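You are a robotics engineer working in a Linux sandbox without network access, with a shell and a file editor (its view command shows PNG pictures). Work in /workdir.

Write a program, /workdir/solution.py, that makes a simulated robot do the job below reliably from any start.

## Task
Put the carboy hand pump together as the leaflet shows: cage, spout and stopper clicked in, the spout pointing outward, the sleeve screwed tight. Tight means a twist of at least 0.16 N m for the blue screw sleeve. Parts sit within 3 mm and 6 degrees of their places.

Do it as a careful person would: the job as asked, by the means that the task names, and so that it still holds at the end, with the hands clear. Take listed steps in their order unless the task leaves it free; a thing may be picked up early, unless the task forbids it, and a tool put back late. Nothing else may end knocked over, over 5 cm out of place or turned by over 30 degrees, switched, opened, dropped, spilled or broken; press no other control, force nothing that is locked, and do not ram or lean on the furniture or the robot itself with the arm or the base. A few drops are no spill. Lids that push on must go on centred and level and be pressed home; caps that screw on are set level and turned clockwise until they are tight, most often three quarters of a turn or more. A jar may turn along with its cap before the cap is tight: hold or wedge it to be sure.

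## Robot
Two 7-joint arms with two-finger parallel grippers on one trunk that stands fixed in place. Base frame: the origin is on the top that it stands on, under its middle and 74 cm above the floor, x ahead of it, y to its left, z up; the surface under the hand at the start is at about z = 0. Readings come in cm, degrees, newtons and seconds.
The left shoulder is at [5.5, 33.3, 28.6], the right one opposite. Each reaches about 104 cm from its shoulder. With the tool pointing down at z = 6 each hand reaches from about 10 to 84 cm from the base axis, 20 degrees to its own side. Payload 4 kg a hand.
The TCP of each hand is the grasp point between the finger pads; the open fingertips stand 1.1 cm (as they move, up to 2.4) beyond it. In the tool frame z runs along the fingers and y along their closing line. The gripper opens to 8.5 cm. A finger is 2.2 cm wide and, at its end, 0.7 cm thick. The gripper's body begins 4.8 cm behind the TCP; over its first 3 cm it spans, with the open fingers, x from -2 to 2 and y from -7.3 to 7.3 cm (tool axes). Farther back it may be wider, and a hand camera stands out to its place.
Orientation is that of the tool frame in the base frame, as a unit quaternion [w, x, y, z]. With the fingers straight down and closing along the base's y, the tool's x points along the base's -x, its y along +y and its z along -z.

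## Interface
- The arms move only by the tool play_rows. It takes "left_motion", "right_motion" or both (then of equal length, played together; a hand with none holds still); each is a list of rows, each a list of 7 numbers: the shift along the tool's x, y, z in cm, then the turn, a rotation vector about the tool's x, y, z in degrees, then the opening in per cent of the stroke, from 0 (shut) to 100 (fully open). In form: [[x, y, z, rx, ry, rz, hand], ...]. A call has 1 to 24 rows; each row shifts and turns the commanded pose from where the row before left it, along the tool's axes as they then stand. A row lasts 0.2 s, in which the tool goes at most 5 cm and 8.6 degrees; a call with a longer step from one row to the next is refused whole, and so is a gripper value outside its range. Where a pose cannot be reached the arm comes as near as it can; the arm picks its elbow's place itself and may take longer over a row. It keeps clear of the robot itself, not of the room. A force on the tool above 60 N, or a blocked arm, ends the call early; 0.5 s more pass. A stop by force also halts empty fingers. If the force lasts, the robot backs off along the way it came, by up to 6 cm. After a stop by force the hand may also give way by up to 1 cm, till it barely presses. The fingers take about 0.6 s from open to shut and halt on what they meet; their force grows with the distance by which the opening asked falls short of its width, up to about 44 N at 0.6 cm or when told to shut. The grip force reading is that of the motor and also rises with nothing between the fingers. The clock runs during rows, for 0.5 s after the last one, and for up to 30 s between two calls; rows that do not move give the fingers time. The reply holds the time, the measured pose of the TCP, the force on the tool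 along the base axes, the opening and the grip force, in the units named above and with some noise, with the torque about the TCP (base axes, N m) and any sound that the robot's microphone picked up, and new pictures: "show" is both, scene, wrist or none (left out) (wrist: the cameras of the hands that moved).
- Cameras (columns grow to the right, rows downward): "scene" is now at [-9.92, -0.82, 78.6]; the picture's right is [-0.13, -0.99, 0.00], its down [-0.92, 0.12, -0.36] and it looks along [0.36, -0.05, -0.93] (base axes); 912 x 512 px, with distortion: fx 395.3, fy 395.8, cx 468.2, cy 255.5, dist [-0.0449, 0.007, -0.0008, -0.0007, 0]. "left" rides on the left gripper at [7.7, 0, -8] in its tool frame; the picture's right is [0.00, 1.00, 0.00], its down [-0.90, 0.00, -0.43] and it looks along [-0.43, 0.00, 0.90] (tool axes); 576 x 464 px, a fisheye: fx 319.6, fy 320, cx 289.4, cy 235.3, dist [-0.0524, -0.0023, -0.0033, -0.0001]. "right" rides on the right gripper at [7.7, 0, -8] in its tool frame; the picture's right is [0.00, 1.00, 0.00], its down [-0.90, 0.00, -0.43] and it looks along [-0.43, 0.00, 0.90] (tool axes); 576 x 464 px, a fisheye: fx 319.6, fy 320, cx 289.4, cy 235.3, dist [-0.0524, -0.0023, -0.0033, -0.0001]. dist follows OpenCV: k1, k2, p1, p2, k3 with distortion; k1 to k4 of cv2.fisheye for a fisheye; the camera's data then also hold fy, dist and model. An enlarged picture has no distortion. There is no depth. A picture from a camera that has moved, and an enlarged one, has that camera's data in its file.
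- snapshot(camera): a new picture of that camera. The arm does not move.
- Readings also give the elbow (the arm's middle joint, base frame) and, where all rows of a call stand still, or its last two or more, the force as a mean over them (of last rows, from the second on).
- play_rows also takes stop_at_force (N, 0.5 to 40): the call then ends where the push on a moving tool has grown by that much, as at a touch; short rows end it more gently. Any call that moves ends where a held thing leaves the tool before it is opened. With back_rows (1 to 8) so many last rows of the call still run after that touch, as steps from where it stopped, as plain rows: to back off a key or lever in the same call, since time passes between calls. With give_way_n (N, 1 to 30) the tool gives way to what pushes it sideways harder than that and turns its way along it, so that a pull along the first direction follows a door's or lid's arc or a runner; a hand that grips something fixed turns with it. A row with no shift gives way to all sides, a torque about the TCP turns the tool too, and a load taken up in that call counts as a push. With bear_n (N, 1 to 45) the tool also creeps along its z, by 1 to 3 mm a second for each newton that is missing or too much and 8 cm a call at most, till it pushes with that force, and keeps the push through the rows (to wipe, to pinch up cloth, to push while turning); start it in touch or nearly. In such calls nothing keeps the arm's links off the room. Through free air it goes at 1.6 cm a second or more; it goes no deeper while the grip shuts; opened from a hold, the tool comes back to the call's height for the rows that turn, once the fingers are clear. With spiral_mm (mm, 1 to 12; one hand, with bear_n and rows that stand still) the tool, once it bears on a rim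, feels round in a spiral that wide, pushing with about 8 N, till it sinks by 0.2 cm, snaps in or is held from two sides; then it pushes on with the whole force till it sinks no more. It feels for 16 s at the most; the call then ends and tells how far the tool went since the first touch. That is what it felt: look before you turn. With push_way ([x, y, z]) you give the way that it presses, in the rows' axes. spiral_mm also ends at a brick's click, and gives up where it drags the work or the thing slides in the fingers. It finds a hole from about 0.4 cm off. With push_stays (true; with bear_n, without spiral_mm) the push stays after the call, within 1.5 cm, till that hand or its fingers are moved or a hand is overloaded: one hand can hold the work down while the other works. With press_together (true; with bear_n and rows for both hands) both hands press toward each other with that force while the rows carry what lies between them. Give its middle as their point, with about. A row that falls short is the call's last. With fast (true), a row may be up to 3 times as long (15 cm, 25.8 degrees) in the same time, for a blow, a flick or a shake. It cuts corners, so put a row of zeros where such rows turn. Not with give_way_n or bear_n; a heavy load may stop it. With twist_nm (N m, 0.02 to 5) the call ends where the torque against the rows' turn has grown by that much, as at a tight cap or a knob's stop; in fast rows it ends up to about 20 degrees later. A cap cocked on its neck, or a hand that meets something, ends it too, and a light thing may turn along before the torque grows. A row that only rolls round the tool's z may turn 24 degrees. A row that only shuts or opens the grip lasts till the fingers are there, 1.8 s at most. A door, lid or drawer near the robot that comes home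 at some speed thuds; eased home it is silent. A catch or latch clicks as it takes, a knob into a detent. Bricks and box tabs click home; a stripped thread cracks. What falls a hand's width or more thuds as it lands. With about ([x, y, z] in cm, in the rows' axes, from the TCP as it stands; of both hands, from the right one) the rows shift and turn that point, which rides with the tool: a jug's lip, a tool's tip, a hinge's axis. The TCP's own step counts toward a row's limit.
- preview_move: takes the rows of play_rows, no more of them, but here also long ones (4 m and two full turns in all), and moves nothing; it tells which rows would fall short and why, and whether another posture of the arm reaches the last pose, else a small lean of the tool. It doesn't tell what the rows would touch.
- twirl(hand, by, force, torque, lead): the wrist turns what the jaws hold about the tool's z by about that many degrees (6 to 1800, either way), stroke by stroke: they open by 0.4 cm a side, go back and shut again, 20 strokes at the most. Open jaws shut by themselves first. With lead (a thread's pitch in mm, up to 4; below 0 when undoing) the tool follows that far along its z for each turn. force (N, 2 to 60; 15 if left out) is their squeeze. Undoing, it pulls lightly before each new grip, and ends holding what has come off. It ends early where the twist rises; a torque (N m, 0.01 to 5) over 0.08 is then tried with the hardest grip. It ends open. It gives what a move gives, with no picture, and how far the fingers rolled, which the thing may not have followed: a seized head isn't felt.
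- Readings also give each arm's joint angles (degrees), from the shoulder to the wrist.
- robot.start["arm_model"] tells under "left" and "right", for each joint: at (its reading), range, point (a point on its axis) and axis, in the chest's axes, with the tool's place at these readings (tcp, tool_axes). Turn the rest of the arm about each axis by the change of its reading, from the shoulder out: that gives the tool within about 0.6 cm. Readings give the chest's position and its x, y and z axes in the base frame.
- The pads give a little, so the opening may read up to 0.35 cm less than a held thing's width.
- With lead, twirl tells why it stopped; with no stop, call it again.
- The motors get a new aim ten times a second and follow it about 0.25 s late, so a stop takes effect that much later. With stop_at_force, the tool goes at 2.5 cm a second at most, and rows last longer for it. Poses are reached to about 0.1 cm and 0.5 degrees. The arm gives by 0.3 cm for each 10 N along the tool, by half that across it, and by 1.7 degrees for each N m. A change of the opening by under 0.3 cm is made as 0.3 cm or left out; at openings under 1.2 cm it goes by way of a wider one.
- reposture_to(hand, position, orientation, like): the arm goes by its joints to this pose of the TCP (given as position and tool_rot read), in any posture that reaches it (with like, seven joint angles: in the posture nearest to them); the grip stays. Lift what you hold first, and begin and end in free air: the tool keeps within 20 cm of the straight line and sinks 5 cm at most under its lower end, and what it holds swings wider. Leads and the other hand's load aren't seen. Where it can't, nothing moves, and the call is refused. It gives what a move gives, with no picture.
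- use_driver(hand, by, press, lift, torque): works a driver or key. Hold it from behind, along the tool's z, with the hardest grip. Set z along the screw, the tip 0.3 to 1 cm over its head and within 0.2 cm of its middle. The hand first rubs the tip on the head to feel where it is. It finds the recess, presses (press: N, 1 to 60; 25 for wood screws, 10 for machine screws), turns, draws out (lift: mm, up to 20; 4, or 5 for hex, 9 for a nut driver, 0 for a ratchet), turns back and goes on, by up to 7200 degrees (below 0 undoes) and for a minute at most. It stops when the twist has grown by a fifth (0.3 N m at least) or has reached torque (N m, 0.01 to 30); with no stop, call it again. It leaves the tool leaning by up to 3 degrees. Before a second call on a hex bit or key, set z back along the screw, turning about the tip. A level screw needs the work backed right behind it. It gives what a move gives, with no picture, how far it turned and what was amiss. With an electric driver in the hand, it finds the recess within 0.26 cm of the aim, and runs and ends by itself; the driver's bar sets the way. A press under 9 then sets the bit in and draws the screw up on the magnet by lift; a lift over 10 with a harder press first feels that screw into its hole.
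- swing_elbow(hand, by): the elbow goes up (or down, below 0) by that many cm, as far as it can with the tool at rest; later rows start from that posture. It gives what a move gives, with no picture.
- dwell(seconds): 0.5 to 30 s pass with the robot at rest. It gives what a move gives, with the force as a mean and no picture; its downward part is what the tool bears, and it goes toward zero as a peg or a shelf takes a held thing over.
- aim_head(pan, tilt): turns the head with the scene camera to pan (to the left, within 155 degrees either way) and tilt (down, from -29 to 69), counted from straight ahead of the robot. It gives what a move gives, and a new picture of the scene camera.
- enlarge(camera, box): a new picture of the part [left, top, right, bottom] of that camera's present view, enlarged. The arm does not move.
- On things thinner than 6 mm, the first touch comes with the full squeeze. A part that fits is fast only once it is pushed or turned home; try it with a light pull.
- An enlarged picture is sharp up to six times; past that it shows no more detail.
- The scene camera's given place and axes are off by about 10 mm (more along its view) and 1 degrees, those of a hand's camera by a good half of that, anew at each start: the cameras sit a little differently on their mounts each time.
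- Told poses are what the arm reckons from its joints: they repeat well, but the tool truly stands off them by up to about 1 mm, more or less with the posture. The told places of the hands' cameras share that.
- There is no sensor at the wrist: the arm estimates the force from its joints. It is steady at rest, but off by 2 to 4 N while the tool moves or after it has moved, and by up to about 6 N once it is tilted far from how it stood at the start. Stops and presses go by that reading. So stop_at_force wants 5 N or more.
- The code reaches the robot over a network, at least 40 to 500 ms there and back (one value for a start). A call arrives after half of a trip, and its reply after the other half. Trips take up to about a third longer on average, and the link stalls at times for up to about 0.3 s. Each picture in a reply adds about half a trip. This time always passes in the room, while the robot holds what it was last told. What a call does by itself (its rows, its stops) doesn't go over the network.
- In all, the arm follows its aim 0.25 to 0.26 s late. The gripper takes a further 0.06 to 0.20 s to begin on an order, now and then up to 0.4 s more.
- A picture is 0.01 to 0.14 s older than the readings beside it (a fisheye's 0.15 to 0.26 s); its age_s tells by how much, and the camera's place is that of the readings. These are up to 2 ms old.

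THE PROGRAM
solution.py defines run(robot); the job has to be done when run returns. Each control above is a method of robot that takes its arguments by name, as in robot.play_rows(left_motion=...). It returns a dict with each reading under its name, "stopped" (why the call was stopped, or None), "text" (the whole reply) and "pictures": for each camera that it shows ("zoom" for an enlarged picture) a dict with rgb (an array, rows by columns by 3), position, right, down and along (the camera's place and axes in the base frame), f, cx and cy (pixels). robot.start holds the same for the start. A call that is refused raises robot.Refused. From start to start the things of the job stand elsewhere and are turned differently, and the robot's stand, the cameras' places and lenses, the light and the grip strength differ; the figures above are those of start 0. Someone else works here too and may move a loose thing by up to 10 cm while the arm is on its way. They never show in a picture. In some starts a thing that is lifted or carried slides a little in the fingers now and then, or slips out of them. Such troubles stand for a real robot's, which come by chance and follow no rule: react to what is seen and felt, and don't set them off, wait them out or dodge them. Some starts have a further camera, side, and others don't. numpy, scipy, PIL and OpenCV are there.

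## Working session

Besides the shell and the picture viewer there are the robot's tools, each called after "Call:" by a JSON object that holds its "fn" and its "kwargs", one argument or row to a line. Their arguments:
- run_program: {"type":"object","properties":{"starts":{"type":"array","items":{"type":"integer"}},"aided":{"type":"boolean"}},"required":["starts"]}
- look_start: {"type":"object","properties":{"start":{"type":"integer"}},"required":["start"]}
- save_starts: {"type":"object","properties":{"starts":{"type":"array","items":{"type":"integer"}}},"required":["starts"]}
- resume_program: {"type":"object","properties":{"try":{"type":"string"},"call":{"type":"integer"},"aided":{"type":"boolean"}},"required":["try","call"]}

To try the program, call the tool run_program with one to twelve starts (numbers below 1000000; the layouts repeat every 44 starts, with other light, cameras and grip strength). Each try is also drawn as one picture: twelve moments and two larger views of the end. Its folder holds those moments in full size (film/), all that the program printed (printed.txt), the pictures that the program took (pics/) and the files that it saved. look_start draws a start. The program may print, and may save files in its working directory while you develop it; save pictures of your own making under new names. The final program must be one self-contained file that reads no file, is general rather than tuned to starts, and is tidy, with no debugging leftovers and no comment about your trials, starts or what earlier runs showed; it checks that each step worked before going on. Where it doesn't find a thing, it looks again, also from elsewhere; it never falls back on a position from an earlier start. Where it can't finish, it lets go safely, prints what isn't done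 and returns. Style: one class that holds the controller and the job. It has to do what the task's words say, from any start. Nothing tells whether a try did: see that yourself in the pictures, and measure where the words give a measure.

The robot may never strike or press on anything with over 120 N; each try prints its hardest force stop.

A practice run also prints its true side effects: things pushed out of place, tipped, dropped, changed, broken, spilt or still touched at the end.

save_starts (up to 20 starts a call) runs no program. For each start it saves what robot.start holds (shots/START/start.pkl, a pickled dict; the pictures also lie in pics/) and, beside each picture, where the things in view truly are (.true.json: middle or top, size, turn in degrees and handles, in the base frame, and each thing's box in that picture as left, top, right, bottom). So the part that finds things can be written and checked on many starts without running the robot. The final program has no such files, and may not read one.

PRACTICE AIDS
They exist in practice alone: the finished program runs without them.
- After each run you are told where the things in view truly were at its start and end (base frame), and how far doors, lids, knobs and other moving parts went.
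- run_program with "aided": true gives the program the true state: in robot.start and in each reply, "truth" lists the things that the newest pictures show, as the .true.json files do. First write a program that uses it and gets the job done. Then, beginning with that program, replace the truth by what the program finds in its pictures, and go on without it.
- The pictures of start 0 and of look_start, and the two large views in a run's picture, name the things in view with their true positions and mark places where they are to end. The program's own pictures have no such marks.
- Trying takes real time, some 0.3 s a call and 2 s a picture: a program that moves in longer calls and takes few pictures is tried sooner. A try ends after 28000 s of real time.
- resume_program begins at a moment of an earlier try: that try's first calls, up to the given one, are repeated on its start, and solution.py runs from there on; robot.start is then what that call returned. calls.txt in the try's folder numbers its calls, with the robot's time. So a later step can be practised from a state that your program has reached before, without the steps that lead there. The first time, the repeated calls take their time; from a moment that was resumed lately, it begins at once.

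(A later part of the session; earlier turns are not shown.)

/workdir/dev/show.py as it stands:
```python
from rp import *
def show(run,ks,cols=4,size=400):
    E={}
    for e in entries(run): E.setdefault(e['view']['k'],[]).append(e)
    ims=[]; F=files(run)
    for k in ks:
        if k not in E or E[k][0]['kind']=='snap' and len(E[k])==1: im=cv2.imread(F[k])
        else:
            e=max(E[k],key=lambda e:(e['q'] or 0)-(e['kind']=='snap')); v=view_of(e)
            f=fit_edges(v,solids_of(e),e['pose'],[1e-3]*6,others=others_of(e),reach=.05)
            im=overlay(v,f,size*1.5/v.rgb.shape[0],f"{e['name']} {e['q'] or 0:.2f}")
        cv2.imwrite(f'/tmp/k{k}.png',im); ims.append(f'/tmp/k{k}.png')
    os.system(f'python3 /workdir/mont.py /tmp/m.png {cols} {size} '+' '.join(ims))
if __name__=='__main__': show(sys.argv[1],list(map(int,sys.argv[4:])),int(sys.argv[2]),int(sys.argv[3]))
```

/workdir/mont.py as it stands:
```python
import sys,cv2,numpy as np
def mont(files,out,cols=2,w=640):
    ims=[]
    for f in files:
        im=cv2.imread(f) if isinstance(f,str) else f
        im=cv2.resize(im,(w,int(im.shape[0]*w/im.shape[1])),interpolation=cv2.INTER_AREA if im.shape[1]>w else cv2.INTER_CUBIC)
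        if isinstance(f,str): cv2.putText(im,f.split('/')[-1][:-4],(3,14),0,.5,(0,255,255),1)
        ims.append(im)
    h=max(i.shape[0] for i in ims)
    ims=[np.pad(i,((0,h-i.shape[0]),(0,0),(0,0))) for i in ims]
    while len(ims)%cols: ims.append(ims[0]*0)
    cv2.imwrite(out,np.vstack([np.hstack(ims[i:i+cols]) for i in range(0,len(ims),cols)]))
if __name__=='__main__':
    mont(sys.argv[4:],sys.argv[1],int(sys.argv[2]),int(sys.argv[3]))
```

```bash
cd /workdir; cat src/e_class.py
```

```text
class Setback(Exception):
    """A step did not work out as it should."""


TROUBLES = Setback, ArithmeticError, LookupError, ValueError, cv2.error


class PumpFitter:
    """The controller of both arms, and the job."""

    def __init__(self, robot):
        self.robot, self.state = robot, robot.start
        self.arms = {hand: unfold_arm(self.state['arm_model'][hand], self.state['chest position']) for hand in OTHER}
        self.opening = {hand: STROKE for hand in OTHER}
        self.mount = {hand: np.zeros(6) for hand in OTHER}
        self.held = {hand: None for hand in OTHER}
        self.barred = {hand: [] for hand in OTHER}
        self.lens, self.gains, self.calibrated = {}, {}, set()
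        self.poses, self.fitted, self.clicked = {}, {}, set()
        self.leaflet, self.trays, self.stand, self.top = None, [], None, None
        self.snaps, self.setbacks, self.holder = 0, 0, None

    # Readings and single calls

    def call(self, control, **arguments):
        try:
            reply = getattr(self.robot, control)(**arguments)
        except self.robot.Refused as refusal:
            raise Setback(f'{control} was refused: {refusal}') from refusal
        if 'left_position' in reply:
            self.state = reply
        self.snaps += sum('snap' in line for line in reply['text'].split('\n') if line.startswith('heard'))
        return reply

    @staticmethod
    def side(hand):
        return 1 if hand == 'left' else -1

    def tcp(self, hand):
        w, x, y, z = self.state[f'{hand}_tool_rot']
        pose = shift(*self.state[f'{hand}_position'])
        pose[:3, :3] = Rotation.from_quat([x, y, z, w]).as_matrix()
        return pose

    def joints(self, hand):
        return np.array(self.state[f'{hand}_joint angles'])

    def width(self, hand):
        return self.state[f'{hand}_gripper_width']

    def force(self, hand):
        return np.array(self.state[f'{hand}_ft_force'])

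    def play(self, hand, steps, **options):
        """Plays rows with the present opening; tells why they were stopped, if they were."""
        rows = [[*map(float, step), 100 * self.opening[hand] / STROKE] for step in steps]
        for first in range(0, len(rows), 24):
            stopped = self.call('play_rows', **{f'{hand}_motion': rows[first:first + 24]}, **options)['stopped']
            if stopped:
                return stopped
        return None

    def set_jaws(self, hand, opening):
        self.opening[hand] = float(min(opening, STROKE))
        self.play(hand, np.zeros((2, 6)))

    def glide(self, hand, target, step=2., **options):
        """Takes the tool straight to the target."""
        way = inverse(self.tcp(hand)) @ target
        turn = Rotation.from_matrix(way[:3, :3]).as_rotvec(degrees=True)
        count = int(max(norm(way[:3, 3]) / step, norm(turn) / 6)) + 1
        return self.play(hand, [np.r_[way[:3, 3] @ spin(*turn * row / count)[:3, :3], turn] / count
                                for row in range(count)], **options)

    def ease(self, hand, target):
        """Glides to a target that should be reached without touching anything."""
        if self.glide(hand, target, .6, stop_at_force=10) or norm(difference(self.tcp(hand), target)[:3]) > .5:
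            raise Setback(f'the {hand} hand did not get through')

    def feel_down(self, hand, target, beyond):
        """Lowers the tool gently to the target and on by that much at most; tells whether it touched."""
        height = self.tcp(hand)[2, 3] - target[2, 3]
        if height > 2 and self.glide(hand, raised(target, 1.2), max(.2, height / 24), stop_at_force=6):
            return True
        return bool(self.glide(hand, raised(target, -beyond), .15, stop_at_force=6))

    def rise(self, hand, height):
        self.glide(hand, raised(self.tcp(hand), height))

    def bear_down(self, hand, force, steps=np.zeros((5, 6)), **options):
        return self.play(hand, steps, bear_n=force, push_way=(-self.tcp(hand)[2, :3]).tolist(), **options)

    # What stands in the way

    def floor(self, pose):
        """Height of the surface under a pose."""
        return TRAY_FLOOR * any((abs(carry(inverse(tray), pose[:3, 3])[:2]) < TRAY).all() for tray in self.trays)

    def pump(self):
        """The body and the parts fitted so far, in the body's frame."""
        return SHAPES['body'] + [solid for name, seat in self.fitted.items() for solid in placed(seat, SHAPES[name])]

    def fixtures(self):
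        """The stands of the spout and the stopper."""
        return [] if self.stand is None else placed(self.stand, SPOUT_STAND)

    def solids(self, name):
        return self.pump() if name == 'body' else SHAPES[name]

    def pose_of(self, name):
        return self.poses[name] if name in self.poses else self.poses['body'] @ self.fitted[name]

    def surface(self, name, pose=None):
        """Points all over a part; for the body, over the pump as far as it is built."""
        extra = [carry(seat, SKINS[each]) for each, seat in self.fitted.items() if name == 'body']
        return carry(self.pose_of(name) if pose is None else pose, np.vstack([SKINS[name], *extra]))

    def apart(self, name, other, pose=None):
        """The gap between two parts as seen from above, the other one where it is or in this pose."""
        return cdist(self.surface(name)[:, :2], self.surface(other, pose)[:, :2]).min()

    def obstacles(self, without=(), **moved):
        """Everything but the arms, as spheres."""
        found = [limb(np.zeros(3), np.array([0, 0, 80]), 5)]
        found += [limb(arm.shoulder * [1, 1, 0], arm.shoulder, 5.5) for arm in self.arms.values()]
        found += [spheres(self.surface(name, pose), .03)
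                  for name, pose in {**self.poses, **moved}.items() if name not in without]
        found += [spheres(carry(tray, frame_points(TRAY[0] - .2, TRAY[1] - .2, 1.0)), .35) for tray in self.trays]
        if self.leaflet is not None:
            board = grid(0, np.arange(-20, 21, 2), np.arange(0, 27, 1.6))
            found.append(spheres(carry(self.leaflet, board + board[:, 2:] * [LEAFLET_SLOPE, 0, 0] + [.5, 0, 0]), 1.8))
        if self.stand is not None:
            found.append(spheres(skin(self.fixtures(), .35), .05))
        return np.vstack(found)

    def arm_at(self, hand, joints, width=STROKE, pose=None):
        """A whole arm in this posture, as spheres; pose is the exact place of its tool."""
        tcp, elbow = forward(self.arms[hand], joints)
        tcp = tcp if pose is None else pose
        return np.r_[arm_spheres(self.arms[hand], tcp, elbow) + [0, 0, 0, 1], gripper_spheres(tcp, width)]

    def arm_now(self, hand):
        """An arm as it stands and what it holds, as spheres."""
        arm, load = self.arm_at(hand, self.joints(hand), self.width(hand)), self.held[hand]
        return np.r_[arm, spheres(self.surface(load.name, self.tcp(hand) @ load.pose), .5)] if load else arm

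    def room(self, hand, tcp, elbow, width, obstacles):
        """The narrowest gaps that the gripper and the links leave to the obstacles and the table's back edge."""
        floor = 28 if self.top is None else self.floor(tcp) - .1
        links = sphere_gap(arm_spheres(self.arms[hand], tcp, elbow), obstacles[obstacles[:, 2] > 12])
        if self.leaflet is not None:
            back = np.round(self.leaflet[:3, 0])
            links = min(links, max(back @ self.leaflet[:3, 3] + 24, back @ self.arms[hand].shoulder + 8) - back @ elbow)
        return np.array([gripper_gap(tcp, width, obstacles, floor), links - .5])

    # Moving through free air

    def rest(self, hand):
        """The posture in which an idle arm waits; after several setbacks, farther out of the way."""
        place = shift(28, 0, 36) if self.setbacks < 3 else shift(38, 0, 51) @ spin(y=-25)
        pose = shift(y=self.side(hand) * 33) @ place @ tool(self.side(hand) * 130)
        joints, strain = postures(self.arms[hand], [pose])
        return joints[0, strain[0].argmin()]

    def posture_near(self, hand, pose, like):
        """The posture for this pose that is nearest to the given one; None if it is out of reach."""
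        joints, strain = postures(self.arms[hand], [pose])
        change = np.where(np.isfinite(strain[0]), norm(joints[0] - like, axis=1), np.inf)
        return joints[0, change.argmin()] if np.isfinite(change.min()) else None

    def stance(self, hand, poses, widths, obstacles, hover, along=False, roll=0, least=.1, like=None):
        """The best of these tool poses that the hand can go into from hover above; None if none will do.

        With along, it goes in along the tool's z instead; with roll, the wrist must be able to turn on by that much.
        With like, a posture with the wrist bent the same way as in that one is preferred.
        """
        def back(pose, distance):
            return pose @ shift(z=-distance) if along else raised(pose, distance)

        arm, best = self.arms[hand], None
        indices = [index for index, pose in enumerate(poses) if downward(pose)]
        if not indices:
            return None
        joints, strain = postures(arm, [poses[index] for index in indices])
        above, strain_above = postures(arm, [back(poses[index], hover) for index in indices])
        costs = strain + strain_above / 2 + ramp(abs(above - joints).max(2), 20, 45) * 3
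        costs += 4 * abs(np.array(poses)[indices, 2, 1:2])
        costs += sum(3 * (joint_distance(goal, above) < 60) for goal in self.barred[hand])
        if like is not None:
            costs += joints[..., 5] * like[5] < 0
        costs[(abs(above - joints).max(2) > 45) | (abs(joints[..., 6] + roll * arm.signs[6]) > 166)] = np.inf
        for row in np.argsort(costs.min(1)):
            column, pose = costs[row].argmin(), poses[indices[row]]
            if costs[row, column] >= (best.cost if best else np.inf):
                break
            elbow, gap = forward(arm, joints[row, column])[1], np.inf
            others = [back(pose, hover / share) for share in (4, 2, 1)]
            others += [pose @ spin(z=angle) for angle in np.linspace(roll, 0, int(abs(roll) / 25 + .99), False)]
            for tcp, width in [(pose, width) for width in widths] + [(other, widths[0]) for other in others]:
                gap = min(gap, *self.room(hand, tcp, elbow, width, obstacles))
                if gap < least:
                    break
            cost = costs[row, column] + 1.5 * ramp(gap, least + .5, least)
            if gap >= least and (best is None or cost < best.cost):
                best = Record(cost=cost, index=indices[row], pose=pose, joints=joints[row, column],
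                              hover=back(pose, hover), above=above[row, column])
        return best

    def handiest(self, poses, width, without=(), hover=1, **needs):
        """The hand that gets into one of these tool poses most easily, and its stance; None if neither does."""
        obstacles, options = self.obstacles(without), []
        for hand in OTHER:
            stance = self.stance(hand, poses, [width], np.r_[obstacles, self.parked(OTHER[hand])], hover, **needs)
            if stance:
                options.append((stance.cost + norm(self.tcp(hand)[:3, 3] - stance.pose[:3, 3]) / 40, hand, stance))
        return min(options)[1:] if options else None

    def gauge(self, hand):
        """A function that tells how much room the gripper, the links and the load would have in a posture."""
        obstacles = np.r_[self.obstacles(), self.arm_now(OTHER[hand])]
        load = self.held[hand] and carry(self.held[hand].pose, skin(SHAPES[self.held[hand].name], 1))

        def gap(joints):
            tcp, elbow = forward(self.arms[hand], joints)
            gaps = self.room(hand, tcp, elbow, self.width(hand), obstacles)
            if load is None:
                return np.r_[gaps, 3]
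            carried = spheres(carry(tcp, load), .2)
            near = norm(obstacles[:, :3] - carried[0, :3], axis=1) < 18
            return np.r_[gaps, min(sphere_gap(carried, obstacles[near]), carried[:, 2].min() - TRAY_FLOOR)]

        return gap

    def route(self, hand, goal):
        """Postures by way of which the arm gets to the goal posture in free air; None if there are none."""
        arm, start, gap = self.arms[hand], self.joints(hand), self.gauge(hand)
        ends = [forward(arm, joints)[0] for joints in (start, goal)]
        tight = [gap(joints) - [.2, .6, .2] for joints in (start, goal)]

        def roomy(joints):
            away = [ramp(norm(forward(arm, joints)[0][:3, 3] - end[:3, 3]), 5, 13) for end in ends]
            return (gap(joints) > np.minimum((tight + np.outer(away, [1.3, 0, 1.3])).min(0), [1.3, .8, 1.3])).all()

        def free(first, second):
            count = int(joint_distance(first, second) / 2.5) + 2
            shares = 1 - np.random.default_rng(0).permutation(count) / count
            return all(roomy(first + share * (second - first)) for share in shares)

        options = [[]]
        for height in (4, 8, 14, 22, 30):
            level = min(end[2, 3] for end in ends) + height
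            vias = [self.posture_near(hand, raised(end, level - end[2, 3]), like)
                    for end, like in zip(ends, (start, goal)) if level > end[2, 3] + 1]
            options.append([via for via in vias if via is not None])
        options += [[*vias[:1], self.rest(hand), *vias[1:]] for vias in options[1:4]]
        for vias in options:
            path = [start, *vias, goal]
            if all(free(*leg) for leg in zip(path, path[1:])):
                return path
        return explore(arm, start, goal, sum(options, []), free)

    def travel(self, hand, goal, pose=None):
        """Takes the arm to the goal posture in short hops; pose is the exact place of the tool there."""
        arm, path = self.arms[hand], self.route(hand, goal)
        if path is None:
            self.barred[hand].append(goal)
            raise Setback(f'no free way for the {hand} arm')
        hops = []
        for first, second in zip(path, path[1:]):
            distance = norm(difference(forward(arm, first)[0], forward(arm, second)[0])[:3])
            count = int(max(distance / 16, (abs(second - first) / [30, 30, 40, 30, 50, 40, 70]).max())) + 1
            hops += list(np.linspace(first, second, count + 1)[1:])
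        for joints in hops[:-1]:
            self.hop(hand, joints)
        self.hop(hand, goal, pose)

    def hop(self, hand, joints, pose=None, splits=2):
        """Takes the arm to a posture near by; if that is refused, in smaller parts."""
        pose = forward(self.arms[hand], joints)[0] if pose is None else pose
        x, y, z, w = Rotation.from_matrix(pose[:3, :3]).as_quat().tolist()
        try:
            reply = self.call('reposture_to', hand=hand, position=pose[:3, 3].tolist(), orientation=[w, x, y, z],
                              like=joints.tolist())
        except Setback:
            if not splits:
                raise
            self.hop(hand, (self.joints(hand) + joints) / 2, None, splits - 1)
< truncated lines 288-354 >
...p @ load.pose, SHAPES[load.name]) if load else []
        return np.mean(behind_solids(points, eye, self.screens(name, eye, points.mean(0)) + carried)
                       | behind_boxes(carry(inverse(tcp), points), CAMERA, low[:8], high[:8]))

    def recognise(self, view, name, guesses, reach):
        """The best fit of the part near one of the guessed poses; None if the view does not show it.

        After a setback a part may well be upside down, and one that fits badly is also tried as propped on something.
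        """
        solids, maps, middle = self.solids(name), colour_maps(view, 4), MIDDLES[name]
        others = self.screens(name, view.eye[:3, 3], carry(guesses[0], middle))
        blind = .5 * np.float32(finger_mask(view, 4) | (silhouette(view, others, 4) > 0))
        evidence = [np.maximum(image, blind) for image in maps[PARTS[name].colour]]
        if name == 'body' and self.fitted:
            evidence = [np.max([image, *evidence, *maps['red'], *maps['pale']], 0) for image in maps['white']]

        def match(pose, distance):
            return match_colour(view, evidence, solids, pose, distance)

        def fit_from(pose, _, share, propped=False):
            turn = 10 if name in ('body', 'spout') or abs(pose[2, 2]) < .99 else .1
            lift = .05 if name in ('body', 'spout') else .12
            slack = [1, 1, lift, .2, .2, turn] if view.hand in self.calibrated else [1, 1, 1, 2, 2, turn]
            fit = fit_edges(view, solids, pose, [2, 2, 2, 20, 20, 20] if propped else slack, others=others)
            if name == 'bellows' and 45 < lean_of(pose) < 135:
                fit.quality += RIB_ALLOWANCE
            odds = .65 if propped else 1 if lean_of(pose) < 135 else 1.05 if self.setbacks else .65
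            fit.share, fit.merit = share, fit.score * (1 + max(share, 0)) * odds
            return fit

        def best_pose():
            return max(fits, key=lambda fit: fit.merit).pose

        matches = sorted((match(guess, reach) for guess in guesses), key=lambda each: -each[1])
        if len(guesses) == 1:
            fits = [fit_from(*match(matches[0][0], 1)), fit_from(guesses[0], *match(guesses[0], .2)[1:])]
        else:
            leans, floor = [round(lean_of(each[0]) / 10) for each in matches], self.floor(guesses[0] @ shift(*middle))
            matches = [match(raised(pose, self.floor(pose @ shift(*middle)) - floor), 1)
                       for rank, (pose, *_) in enumerate(matches) if rank < 4 or leans.index(leans[rank]) == rank]
            fits = [fit_from(*each) for each in matches if each[2] > .15]
            if fits and (name == 'body' or lean_of(best_pose()) > 10):
                fits.append(fit_from(*match(turned_about(best_pose(), middle, z=180), 1)))
            if fits and lean_of(best_pose()) > 10 and name != 'spout':
                fits.append(fit_from(*match(self.guesses(name, carry(best_pose(), middle))[0], .2)))
        if self.setbacks and name != 'body' and 0 < max((fit.quality for fit in fits if fit.share > .2), default=0) < .75:
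            ends = [turned_about(best_pose(), middle, z=turn) for turn in ((0,) if name == 'spout' else (0, 180))]
            tilted = [fit_from(*match(raised(turned_about(pose, middle, x, y), .5), 1), propped=True)
                      for pose in ends for x, y in product((0, 14, -14), repeat=2)]
            fits += [fit for fit in tilted if -.6 < self.surface(name, fit.pose)[:, 2].min() < 1.6]
        return best_fit(fit for fit in fits if fit.quality > (.5 if fit.share > .15 else .72))

    def guesses(self, name, place):
        """All the ways in which the part may rest with its middle at this place."""
        spot = shift(place[0], place[1])
        return [raised(spot @ rest, self.floor(spot)) for rest in resting_poses(name)]

    def look_at(self, hand, name, unsure=False):
        """Looks at a part where it was last seen and notes its pose; tells how far off that is."""
        pose, points = self.poses[name], self.surface(name)
        middle = carry(pose, MIDDLES[name])
        view = self.zoom(hand, points[norm(points[:, :2] - middle[:2], axis=1) < 7], 1.5)
        fit = self.recognise(view, name, [pose], 3.5)
        if unsure or fit is None or fit.quality < .72:
            guesses = self.guesses(name, middle)
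            fit = best_fit([fit, self.recognise(view, name, guesses, 5.5),
                            lean_of(pose) > 10 and self.recognise(view, name, guesses[:1], .5)])
        if fit:
            self.note_pose(name, fit.pose)
        elif self.hidden(name, self.tcp(hand), self.width(hand)) < .6:
            del self.poses[name]
            self.search([self.snapshot(hand)], [name])
        if name not in self.poses:
            raise Setback(f'the {name} is not where it was')
        return difference(pose, self.poses[name])

    def face(self, name):
        """Takes a hand to where it has a close and clear view of a part; gives that hand, if one gets there."""
        middle = shift(*self.surface(name).mean(0))
        poses = [middle @ tool(heading, 15) @ shift(-1, 0, -10) for heading in range(0, 360, 30)]
        hidden = [self.hidden(name, pose, STROKE) for pose in poses]
        poses = [pose for pose, share in zip(poses, hidden) if share < min(hidden) + .15]
        for some in poses[self.setbacks % 3::3] if self.setbacks > 1 else [], poses:
            choice = self.handiest(some, STROKE, least=1.5)
            if choice:
                hand, stance = choice
                self.park(OTHER[hand])
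                self.travel(hand, stance.joints, stance.pose)
                self.set_jaws(hand, STROKE)
                return hand
        return None

    def note_pose(self, name, pose):
        """Notes where a part is. The spout, unless it is turned aside in its stand, tells where that is."""
        if name == 'spout' and lean_of(pose) < 10:
            step = difference(pose if self.stand is None else self.stand, pose)
            self.stand = pose if abs(step[5]) < 12 or norm(step[:2]) > 2 else self.stand
        if name == 'stopper' and lean_of(pose) < 10 and self.stand is not None:
            step = difference(pose, self.stand @ STOPPER_RING)
            pose = raised(pose, step[2]) if norm(step[:2]) < .8 else pose
        self.poses[name] = pose

    def find_furniture(self, views):
        """Finds the leaflet and the trays, and where the table is bare."""
        def evidence(images, height):
            return from_above(views, [2 * image - 1 for image in images], height)

        wood = [view.maps['wood'] for view in views]
        paper = [view.maps['neutral'] * ramp(view.maps['light'] / np.median(view.maps['light'][tone > .5]), 1.05, 1.3)
                 if (tone > .5).any() else tone for view, tone in zip(views, wood)]
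        across, depth, beside = np.arange(-20, 20.5), 3 * LEAFLET_SLOPE, evidence(wood, 3)
        pose, score = match_outline(
            [(from_above(views, wood, 0), grid([-1, -2], across)), (-beside, grid(depth, across)),
             (evidence(paper, 1), grid(LEAFLET_SLOPE, across)), (beside, grid(depth + np.arange(-1, 3), [22, 23])),
             (beside, grid(depth + np.arange(-1, 3), [-22, -23]))], range(0, 360, 3))
        self.leaflet = pose if score > .55 else self.leaflet
        if self.leaflet is not None:
            board = grid(0, np.linspace(-21.5, 21.5, 12), np.linspace(.3, 27, 8))
            board = carry(self.leaflet, board + board[:, 2:] * [LEAFLET_SLOPE, 0, 0])
            for view in views:
                cv2.fillConvexPoly(view.valid, cv2.convexHull(np.int32(project(view, board))), 0)
        inner, outer, self.trays = -evidence(wood, .8), evidence(wood, .8), []
        top = np.uint8(evidence(wood, 0) > .3)
        for _ in range(2):
            pose, score = match_outline(
                [(inner, np.vstack([frame_points(TRAY[0] - band, TRAY[1] - band) for band in (.5, 1.5)])),
                 (outer, np.vstack([frame_points(TRAY[0] + band, TRAY[1] + band) for band in (.5, 1.5)]))],
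                range(0, 180, 2))
            if score > .4:
                self.trays.append(pose)
                within = (abs(carry(inverse(pose), TABLE)[..., :2]) < TRAY).all(2)
                inner[within], top[within] = -1, 1
        top = cv2.morphologyEx(top, cv2.MORPH_OPEN, np.ones((7, 7), np.uint8))
        self.top = cv2.morphologyEx(top, cv2.MORPH_CLOSE, np.ones((25, 25), np.uint8))

    def on_table(self, place):
        cell = np.int32(2 * (place[:2] - TABLE[0, 0, :2]))
        return (cell >= 0).all() and (cell < self.top.shape).all() and self.top[tuple(cell)]

    def patches(self, view, colour):
        """The patches of this colour that the view shows on the table, beside the pump: their places and sizes."""
        found = []
        for image in view.maps[colour]:
            mask = cv2.morphologyEx(np.uint8(image > .5), cv2.MORPH_CLOSE, np.ones((3, 3), np.uint8))
            count, labels, boxes, middles = cv2.connectedComponentsWithStats(mask)
            for label in range(1, count):
                place = on_level(view, middles[label], 1.5 if colour == 'red' else 3.5)
                scale = norm(place - view.eye[:3, 3]) / view.focal[0]
                area, size = boxes[label, 4] * scale ** 2, boxes[label, 2:4].max() * scale
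                if not (.7 if colour == 'red' else 3) < area < 130 or size > 18 or not self.on_table(place):
                    continue
                if 'body' in self.poses and cdist(np.linspace(place, view.eye[:3, 3], 90), self.surface('body')).min() < .5:
                    continue
                patch = labels == label
                near, far = (cv2.dilate(np.uint8(patch), np.ones((span, span), np.uint8)) for span in (3, 7))
                grey = view.maps['light'] * view.maps['neutral']
                stands_out = colour != 'white' or grey[patch].mean() > 1.22 * np.percentile(grey[far > near], 70)
                if stands_out and view.valid[patch].mean() > .6 and area > size * .6 * (colour == 'white'):
                    found.append(Record(view=view, place=place, size=size))
        return found

    def search(self, views, names):
        """Looks for these parts among the coloured patches of the views, and notes those that it finds."""
        for colour in ('blue', 'pale', 'white', 'red'):
            wanted, found = [name for name in names if PARTS[name].colour == colour], []
            seen = [self.surface(name) for name in self.poses if PARTS[name].colour == colour]
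            for patch in sorted((patch for view in views if wanted for patch in self.patches(view, colour)),
                                key=lambda patch: norm(patch.place - patch.view.eye[:3, 3]) - patch.size):
                if any(norm(each - patch.place, axis=1).min() < min(2.2, 14 - patch.size) for each in seen):
                    continue
                close = self.zoom(patch.view.hand, patch.place[None], patch.size / 2 + 3)
                for name in wanted:
                    fit = self.recognise(close, name, self.guesses(name, patch.place), 7)
                    if fit and fit.quality > .62 and fit.share > .3 and self.on_table(fit.pose[:3, 3]):
                        found.append((fit, name))
                        seen.append(self.surface(name, fit.pose))
            for fit, name in sorted(found, key=lambda entry: -entry[0].quality * (1 + entry[0].share)):
                points = self.surface(name, fit.pose)
                if name not in self.poses and all(cdist(points, self.surface(each)).min(1).mean() > 1
                                                  for each in self.poses):
                    self.note_pose(name, fit.pose)

    def go_and_look(self, hand, x, y, height=36):
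        """Takes a hand to an overview with its camera aimed about at (x, y) and gives its picture."""
        poses = [shift(x, y, height) @ tool(heading) @ shift(6) for heading in range(0, 360, 15)]
        joints, strain = postures(self.arms[hand], poses)
        strain += np.array([abs(wrap(heading)) / 45 for heading in range(0, 360, 15)])[:, None]
        row, column = np.unravel_index(strain.argmin(), strain.shape)
        if not np.isfinite(strain[row, column]):
            raise Setback(f'the {hand} hand cannot look there')
        self.travel(hand, joints[row, column], poses[row])
        return self.snapshot(hand)

    def survey(self, names):
        """Finds the furniture and these parts, from more places if need be."""
        for name in names:
            self.poses.pop(name, None)
        views = []
        for hand in sorted(OTHER, key=lambda hand: self.side(hand) * self.tcp(hand)[1, 3]):
            views.append(self.go_and_look(hand, 34, self.side(hand) * 19))
        self.find_furniture(views)
        self.search(views, names)
        for hand, x, y in (('right', 60, -8), ('left', 60, 12), ('right', 36, -40), ('left', 36, 40),
                           ('right', 28, -2), ('left', 28, 2), ('right', 60, -35), ('left', 60, 35)):
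            missing = [name for name in names if name not in self.poses]
            if not missing and self.leaflet is not None:
                return
            try:
                self.park(OTHER[hand])
                views.append(self.go_and_look(hand, x, y))
            except Setback:
                continue
            self.find_furniture(views)
            self.search(views[-1:], missing)

    def calibrate(self, hand):
        """Works out how the hand's camera truly sits, from several views of the body."""
        self.park(OTHER[hand])
        fits, headings, agreed = [], [], False
        obstacles = np.r_[self.obstacles(), self.parked(OTHER[hand])]
        for distance, pitch, aside in ((22, 0, 7), (13, 0, -5), (11, 0, 0), (12, -30, 0), (12, 25, 0)):
            options = [heading for heading in range(0, 360, 15)
                       if len(headings) != 2 or abs(wrap(heading - headings[1])) > 110]
            middle = shift(*self.poses['body'][:2, 3], 4)
            stance = self.stance(hand, [middle @ tool(heading, pitch) @ shift(0, aside, -distance)
                                        for heading in options], [STROKE], obstacles, 1, least=1.5)
            if stance is None:
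                continue
            headings.append(options[stance.index])
            self.travel(hand, stance.joints, stance.pose)
            guesses = [self.poses['body']] if fits else self.guesses('body', middle[:3, 3])
            fit = self.recognise(self.zoom(hand, self.surface('body'), 2.5), 'body', guesses, 5)
            if fit and fit.quality > .65:
                fits.append(fit_edges(fit.view, self.pump(), fit.pose, [1, 1, 1, 2, 2, 5], reach=.15))
                self.mount[hand], self.poses['body'], agreed = adjust_mount(fits, self.poses['body'])
        if len(fits) < 3 or not agreed:
            self.mount[hand] = np.zeros(6)
            raise Setback('the views of the body do not agree')
        self.calibrated.add(hand)
```

```bash
cd /workdir/dev; python3 show.py 034_start28 3 500 99 102 103 104 174 177; cat dbg.py | head -150
```

```text
# ---- development wrapper ----
import sys,pickle,traceback,zlib,base64,time as _time
np.set_printoptions(precision=2,suppress=True,linewidth=220)
_H={'valve':2,'cage':2.6,'bellows':4.6,'top':3.7,'sleeve':5.3,'stopper':2}
LIMIT=7500; TRIES=8
class Debug(PumpFitter):
    def persist(s,what,action,tries): return super().persist(what,action,min(tries,TRIES))
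    def __init__(s,robot):
        s.t0=_time.time(); s.truth={}; s.wall={}; s.n=0; s.log=[]; s.lines=open('log.txt','w'); s.note(robot.start); super().__init__(robot)
    def say(s,*a):
        print(f'[{s.n}]',*a,file=s.lines,flush=True)
    def note(s,r):
        for t in r.get('truth',[]): s.truth[t['name'].split()[-1] if 'tray' not in t['name'] else t['name']]=t
    def true(s,k):
        t=s.truth.get(k)
        if t is None: return None
        c=np.array(t['centre'],float)
        if k=='body': return shift(c[0],c[1],0)@spin(z=t['yaw'])@shift(-.415)
        if k=='spout': return shift(c[0],c[1],t['foot_top_z'][0])@spin(z=t['yaw'])@shift(-3.15)
        return shift(*c)@spin(z=t['yaw'])@spin(x=-t['tilt'])@shift(z=-_H[k]/2)
    def err(s,k,pose):
        T=s.true(k)
        if T is None: return ''
        if k in _H: return f"err {carry(pose,[0,0,_H[k]/2])-s.truth[k]['centre']} tilt {lean_of(pose):.0f}/{s.truth[k]['tilt']}"
        return f'err {difference(T,pose)[[0,1,2,5]]}'
    def call(s,control,**a):
        s.n+=1; t=_time.time()
        if t-s.t0>LIMIT: raise RuntimeError('dev time limit')
        try: r=super().call(control,**a)
        except Setback as e: s.say('REFUSED',e,a.get('like'),a.get('hand') and s.joints(a['hand'])); raise
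        w=s.wall.setdefault(control,[0,0]); w[0]+=1; w[1]+=_time.time()-t
        s.note(r)
        extra=[l[:110] for l in r['text'].split('\n') if l.startswith(('heard','stopped')) and 'changed by as much' not in l]
        if extra: s.say(control,{k:v for k,v in a.items() if 'motion' not in k and k!='push_way'},extra)
        return r
    def view(s,hand,picture):
        v=super().view(hand,picture); v.n=s.n; v.k=s.k=getattr(s,'k',-1)+1; return v
    def keep(s,kind,name,view,pose,fit):
        s.log.append(dict(kind=kind,name=name,n=view.n,pose=pose,view={k:v for k,v in vars(view).items() if k not in('rgb','valid','maps')},gain=s.gains[view.hand],truth=s.true(name),fitted=dict(s.fitted),stand=s.stand,held={h:l and (l.name,s.tcp(h)@l.pose) for h,l in s.held.items()},q=fit and fit.quality))
    def snapshot(s,hand):
        v=super().snapshot(hand); s.keep('snap','body',v,None,None); s.log[-1]['all']=dict(s.truth); return v
    def recognise(s,view,name,guesses,reach):
        f=super().recognise(view,name,guesses,reach)
        if f: s.say(f'see#{view.k}',view.hand[0],name,len(guesses),f.pose[:3,3],f'yaw {yaw_of(f.pose):.0f} lean {lean_of(f.pose):.0f} q {f.quality:.2f} share {f.share:.2f} sc {f.score:.1f}',s.err(name,f.pose))
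        elif len(guesses)==1: s.say(f'unseen#{view.k}',name)
        s.keep('see',name,view,f.pose if f else guesses[0],f)
        return f
    def find_furniture(s,views):
        super().find_furniture(views)
        s.say('leaflet',None if s.leaflet is None else (s.leaflet[:2,3],round(yaw_of(s.leaflet))),'trays',[(t[:2,3],round(yaw_of(t))) for t in s.trays],[(t['centre'][:2],t['yaw']) for k,t in s.truth.items() if 'tray' in k or k=='leaflet'])
    def calibrate(s,hand):
        super().calibrate(hand); s.say('mount',hand,s.mount[hand],s.err('body',s.poses['body']))
    def route(s,hand,goal):
        t=_time.process_time(); p=super().route(hand,goal)
        s.say('route',hand,forward(s.arms[hand],goal)[0][:3,3],np.round(goal).astype(int),p and len(p),f'{_time.process_time()-t:.1f}s')
        return p
    def plan(s,name,options,reluctance=1):
        t=_time.process_time(); p=super().plan(name,options,reluctance)
        s.say('PLAN',name,len(options),p and (p.hand,f'cost {p.cost:.1f} pitch {180-lean_of(p.option.grip.pose):.0f}',p.option.grip.pose[:3,3],None if p.body is None else difference(s.poses['body'],p.body)[[0,1,5]],p.hold and p.hold.index),f'{_time.process_time()-t:.1f}s')
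        return p
    def pick(s,name,way):
        s.say('PICK',name,way.hand,f'open {way.opening:.1f} pitch {180-lean_of(way.grip.pose):.0f} lean {180-lean_of(way.stance.pose):.0f}'); super().pick(name,way)
    def put_down(s,hand,goal):
        r=super().put_down(hand,goal)
        if r: s.say('PUT',goal[:3,3],round(lean_of(goal)))
        return r
    def move_pump(s,goal):
        super().move_pump(goal); s.say('MOVED',difference(goal,s.poses['body']))
    def fit_held(s,view,name,pose):
        f=super().fit_held(view,name,pose); I=inverse(view.tcp)
        s.say(f'held#{view.k}',name,f'w {view.width}',f and (difference(I@pose,I@f.pose),f'q {f.quality:.2f}',s.err(name,f.pose)))
        s.keep('held',name,view,f.pose if f else pose,f); s.log[-1]['prior']=pose
        return f
    def see_from_side(s,hand):
        l=s.held[hand]; T=s.tcp(hand); before=T@l.pose; fits=[]; real=fit_edges
        def spy(*a,**k): fits.append(real(*a,**k)); return fits[-1]
        globals()['fit_edges']=spy
        try: r=super().see_from_side(hand)
        finally: globals()['fit_edges']=real
        if fits:
            f=max(fits,key=lambda f:f.score); s.say(f'SIDE#{s.k}',r,difference(np.eye(4),inverse(before)@f.pose),f'q {f.quality:.2f}',s.err('spout',f.pose),'prior',s.err('spout',before))
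            if hasattr(f,'view'): s.keep('side','spout',f.view,f.pose,f); s.log[-1]['prior']=before
        elif l.edge_on: s.say('SIDE none')
        return r
    def glide(s,hand,target,step=2.,**o):
        r=super().glide(hand,target,step,**o); d=difference(target,s.tcp(hand))
        if r or norm(d[:3])>.25 or step<.3: s.say('glide',hand,'STOP' if r else '','off',d[:3],'F',s.force(hand),'w',s.width(hand))
        return r
    def bear_down(s,hand,force,*a,**o):
        z=s.tcp(hand)[:3,3]; r=super().bear_down(hand,force,*a,**o); s.say('bear',hand,force,o,'moved',s.tcp(hand)[:3,3]-z,'F',s.force(hand),'other',s.force(OTHER[hand])); return r
    def inspect(s,hand,name):
        r=super().inspect(hand,name); t=s.truth.get(name); b=s.true('body')
        if hasattr(r,'view'): s.keep('seat',name,r.view,r.pose,r)
        s.say(f'SEAT#{s.k}',name,r.error,f'q {r.quality:.2f} share {r.share:.2f}',t and ('true',carry(inverse(b),t['centre']),t['tilt'],'yaw',wrap(t['yaw']-s.truth['body']['yaw']),'bodytilt',s.truth['body']['tilt'])); return r
    def run_sleeve(s):
        r=super().run_sleeve(); s.say('RUN',r,s.fitted['sleeve'][2,3],s.truth.get('sleeve',{}).get('centre')); return r
    def play(s,hand,steps,**o):
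        r=super().play(hand,steps,**o)
        if getattr(s,'winding',0) and len(steps)==1 and steps[0][5]>1: s.winding.append((round(float(steps[0][5])),round(float(s.force(OTHER[hand])@s.poses['body'][:3,1]),1),s.state[hand+'_wrist_torque'][2],s.state[OTHER[hand]+'_wrist_torque'][2]))
        return r
    def wind_up(s,hand):
        s.winding=[0]; r=super().wind_up(hand); s.say('WIND',r,s.winding[1:]); s.winding=0; return r
    def checkpoint(s):
        d={k:v for k,v in vars(s).items() if k not in('robot','t0','state','log','lines','wall','arms')}
        d['lens']={h:Record(**{k:(v.shape if k=='rgb' else v) for k,v in vars(l).items() if k not in('valid','maps')}) for h,l in s.lens.items()}
        pickle.dump(d,open(f'state_{s.n}.pkl','wb'))
    def step(s,name):
        s.say('STEP',name); s.checkpoint(); super().step(name)
    def get_ready(s):
        if not RESUME: super().get_ready()
    def free_hands(s):
        s.say('SETBACK'); super().free_hands()
import builtins
def run(robot):
    t0=_time.time(); c0=_time.process_time()
    if RESUME:
        st=pickle.loads(zlib.decompress(base64.b64decode(RESUME))); robot.start.setdefault('arm_model',st.pop('arm_model'))
    d=globals().get('Trial',Debug)(robot)
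    if RESUME:
        vars(d).update(st); d.k=-1; d.note(robot.start)
        if isinstance(d.clicked,dict): d.clicked={k for k,v in d.clicked.items() if v}
        for l in d.lens.values(): l.rgb=np.zeros(l.rgb,np.float32)
    def pr(*a):
        builtins.print(f'[{d.n}]',*a); d.say('PRINT',*a)
        if sys.exc_info()[0] not in(None,Setback): d.say(traceback.format_exc()[-900:])
    globals()['print']=lambda *a,**k: builtins.print(*a,**k) if k else pr(*a)
    try: d.work()
    except Exception: print(traceback.format_exc()[-900:])
    d.say('WALL',{k:(n,round(t)) for k,(n,t) in d.wall.items()},'total',round(_time.time()-t0),'cpu',round(_time.process_time()-c0))
    pickle.dump(d.log,open('log.pkl','wb'))
```

View /tmp/m.png

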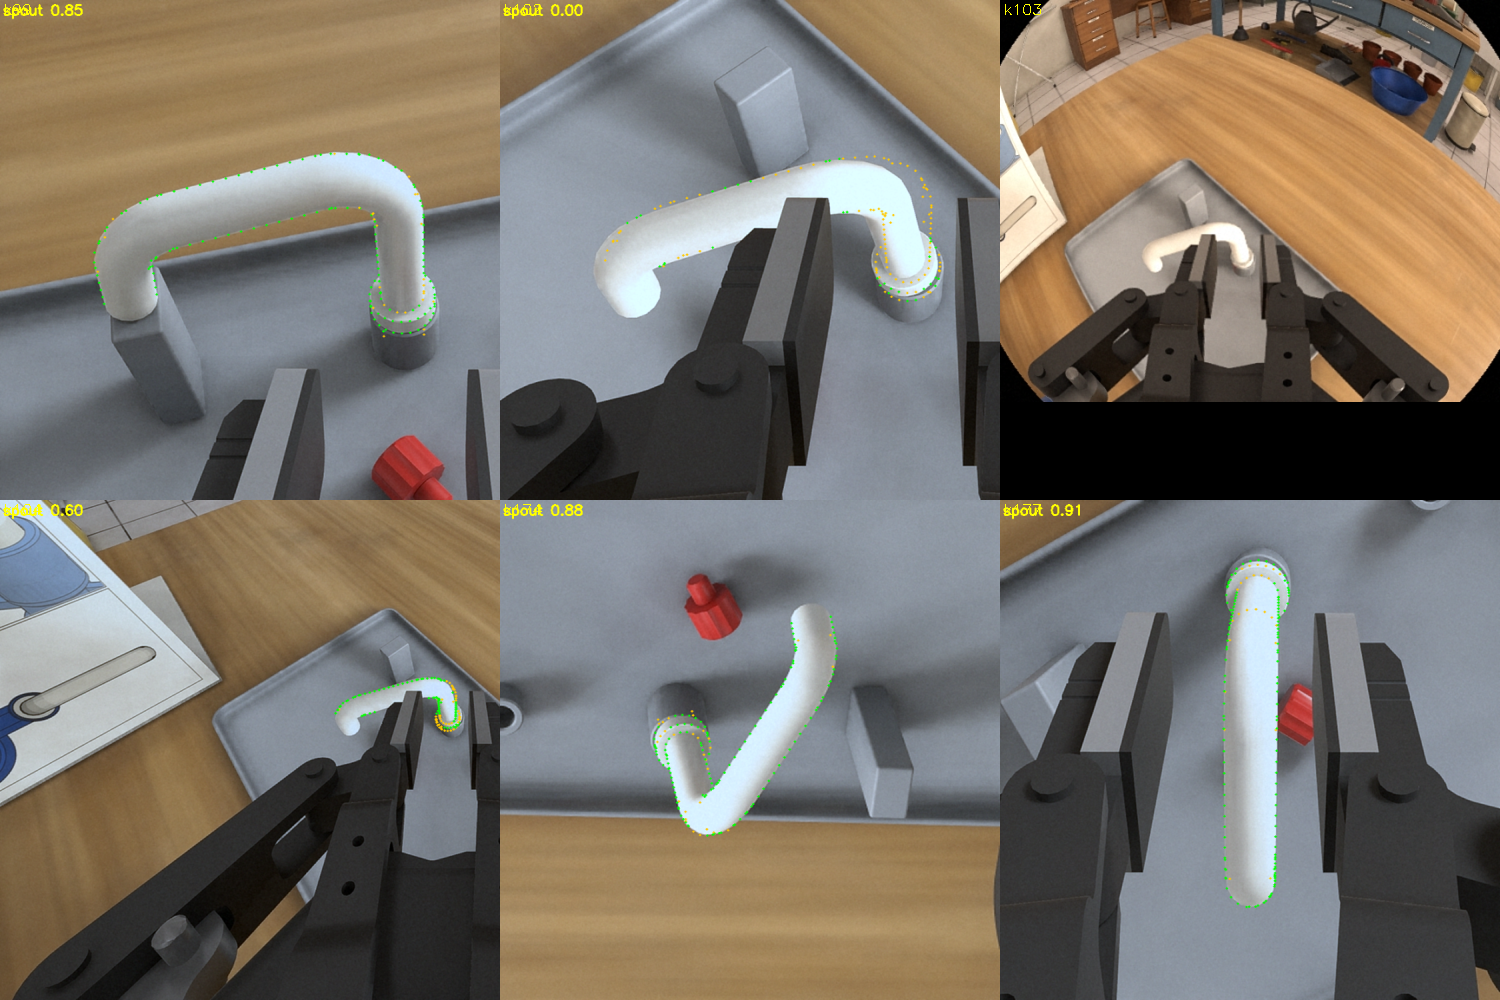

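```bash
cd /workdir; W=200 ./lg 034_start39 0 230 | grep -E "cage|PRINT|STEP" | head -40; echo ....; W=200 ./lg 034_start34 440 520 | head -40
```

```text
[73] see#23 l cage 26 [23.13 18.27 1.9] yaw -101 lean 90 q 0.73 share 0.62 sc 5.3 err [-44.94 16.78 0.2] tilt 90/0
[86] see#36 l cage 26 [68.05 0.29 0.38] yaw 0 lean 0 q 0.80 share 0.40 sc 8.8 err [0.15 0.09 -0.02] tilt 0/0
[155] STEP valve
[183] STEP cage
[187] unseen#85 cage
[187] unseen#85 cage
[199] PRINT cage: the cage is not where it was
[205] STEP cage
[213] see#100 l cage 26 [23.13 18.01 1.9] yaw -91 lean 90 q 0.59 share 0.36 sc 2.9 err [-44.94 16.52 0.2] tilt 90/0
[220] see#107 l cage 26 [68.05 0.28 0.37] yaw 0 lean 0 q 0.79 share 0.38 sc 8.9 err [0.15 0.08 -0.03] tilt 0/0
[229] see#108 l cage 1 [67.91 0.13 0.36] yaw 0 lean 0 q 0.97 share 0.54 sc 15.6 err [0.01 -0.07 -0.04] tilt 0/0
[229] see#108 l cage 26 [67.9 0.13 0.37] yaw 0 lean 0 q 0.97 share 0.54 sc 15.6 err [0. -0.06 -0.03] tilt 0/0
[229] PLAN cage 76 ('right', 'cost 1.3 pitch 15', ([0.12, 0. , 4.18]), None, None) 2.0s
[229] PICK cage right open 4.3 pitch 15 lean 15
....
[448] see#109 r stopper 1 [31.9 -30.15 1.24] yaw -72 lean 90 q 0.90 share 0.80 sc 5.6 err [0.01 0. 0.04] tilt 90/90
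[448] see#109 r stopper 26 [31.92 -30.14 1.26] yaw -71 lean 90 q 0.90 share 0.79 sc 5.6 err [0.02 0. 0.06] tilt 90/90
[448] see#109 r stopper 1 [32.35 -31.36 0.39] yaw -0 lean 0 q 0.53 share 0.32 sc 1.7 err [0.15 -0.26 0.19] tilt 0/90
[448] PLAN stopper 0 None 0.0s
[448] PICK stopper right open 2.2 pitch 90 lean 15
[452] see#110 r stopper 1 [31.91 -30.13 1.18] yaw -70 lean 90 q 0.96 share 0.75 sc 6.5 err [0.01 0.02 -0.02] tilt 90/90
[461] glide right off [-0.01 -0.07 0.06] F [0.3 -0.9 2.8] w 1.58
[462] glide right off [-0.07 0.01 0.01] F [-1.7 0.6 3.2] w 1.58
[465] see#113 r stopper 1 [29.06 -25.82 1.15] yaw 180 lean 90 q 0.94 share 0.91 sc 6.7 err [0.06 -0.02 -0.05] tilt 90/90
[465] see#113 r stopper 26 [29.06 -25.82 1.15] yaw 180 lean 90 q 0.94 share 0.90 sc 6.7 err [0.06 -0.02 -0.05] tilt 90/90
[465] unseen#113 stopper
[465] PUT [29. -26. 1.2] 90
[465] PLAN stopper 30 ('right', 'cost 8.3 pitch 60', ([2.23, 0. , 2.24]), ([0., 0., -165.]), 5) 109.7s
[470] see#114 r body 1 [27.59 -3.91 0.12] yaw -105 lean 0 q 0.69 share 0.67 sc 57.8 err [-0.01 0.09 0.12 -0.71]
[470] see#114 r body 24 [27.57 -3.94 0.01] yaw -105 lean 0 q 0.68 share 0.68 sc 58.6 err [-0.03 0.06 0.01 -0.73]
[477] glide right off [0.04 -0.01 0.] F [0.5 0.3 -0.8] w 5.98
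[480] see#115 r body 1 [27.53 -3.95 0.01] yaw 90 lean 0 q 0.73 share 0.73 sc 66.3 err [0.03 -0.03 0.01 -1.41]
[480] see#115 r body 24 [27.53 -3.95 0.01] yaw 90 lean 0 q 0.73 share 0.72 sc 66.2 err [0.03 -0.03 0.01 -1.41]
[480] MOVED [-0.05 0.01 -0.11 0.07 -0.08 -1.19]
[480] PLAN stopper 30 ('right', 'cost 6.4 pitch 60', ([2.23, 0. , 2.24]), None, 5) 1.7s
[480] PICK stopper right open 2.9 pitch 60 lean 30
[487] unseen#116 stopper
[487] unseen#116 stopper
[489] see#118 r stopper 26 [24.05 -21.1 1.12] yaw 142 lean 90 q 0.95 share 0.50 sc 4.7 err [-0.08 0.1 -0.08] tilt 90/90
[489] PRINT stopper: the stopper has moved
[489] SETBACK
[495] STEP stopper
[498] see#119 r stopper 1 [24.12 -21.25 1.14] yaw 139 lean 90 q 0.95 share 0.86 sc 6.9 err [-0.01 -0.04 -0.06] tilt 90/90
[498] see#119 r stopper 26 [24.14 -21.23 1.18] yaw -29 lean 90 q 0.94 share 0.86 sc 6.8 err [0.02 -0.02 -0.02] tilt 90/90
[498] see#119 r stopper 1 [24.88 -21.95 -0.33] yaw -6 lean 12 q 0.60 share 0.37 sc 2.8 err [0.07 -0.33 -0.55] tilt 12/90
[498] PLAN stopper 0 None 0.0s
[498] PICK stopper right open 2.5 pitch 90 lean 15
[501] see#120 r stopper 1 [24.17 -21.3 1.21] yaw 137 lean 90 q 0.92 share 0.86 sc 6.0 err [0.03 -0.1 0.01] tilt 90/90
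[510] glide right off [0.01 0.05 0.09] F [0.6 -0.5 2.5] w 1.19
[511] glide right off [0.01 0.04 0.1] F [0.8 1. 4.6] w 1.19
[514] see#123 r stopper 1 [22.99 -25.82 1.21] yaw 1 lean 90 q 0.87 share 0.93 sc 4.8 err [-0.01 0.09 0.01] tilt 90/90
[514] see#123 r stopper 26 [22.99 -25.82 1.21] yaw 1 lean 90 q 0.87 share 0.86 sc 4.8 err [-0.01 0.09 0.01] tilt 90/90
[514] unseen#123 stopper
[514] PUT [23. -26. 1.2] 90
[514] PLAN stopper 52 ('right', 'cost 6.2 pitch 45', ([-1.91, 0. , 2.53]), None, 5) 15.3s
```

```bash
cd /workdir/dev; python3 show.py 034_start39 3 500 23 36 85 100 107 108
```

```text
(no output)
```

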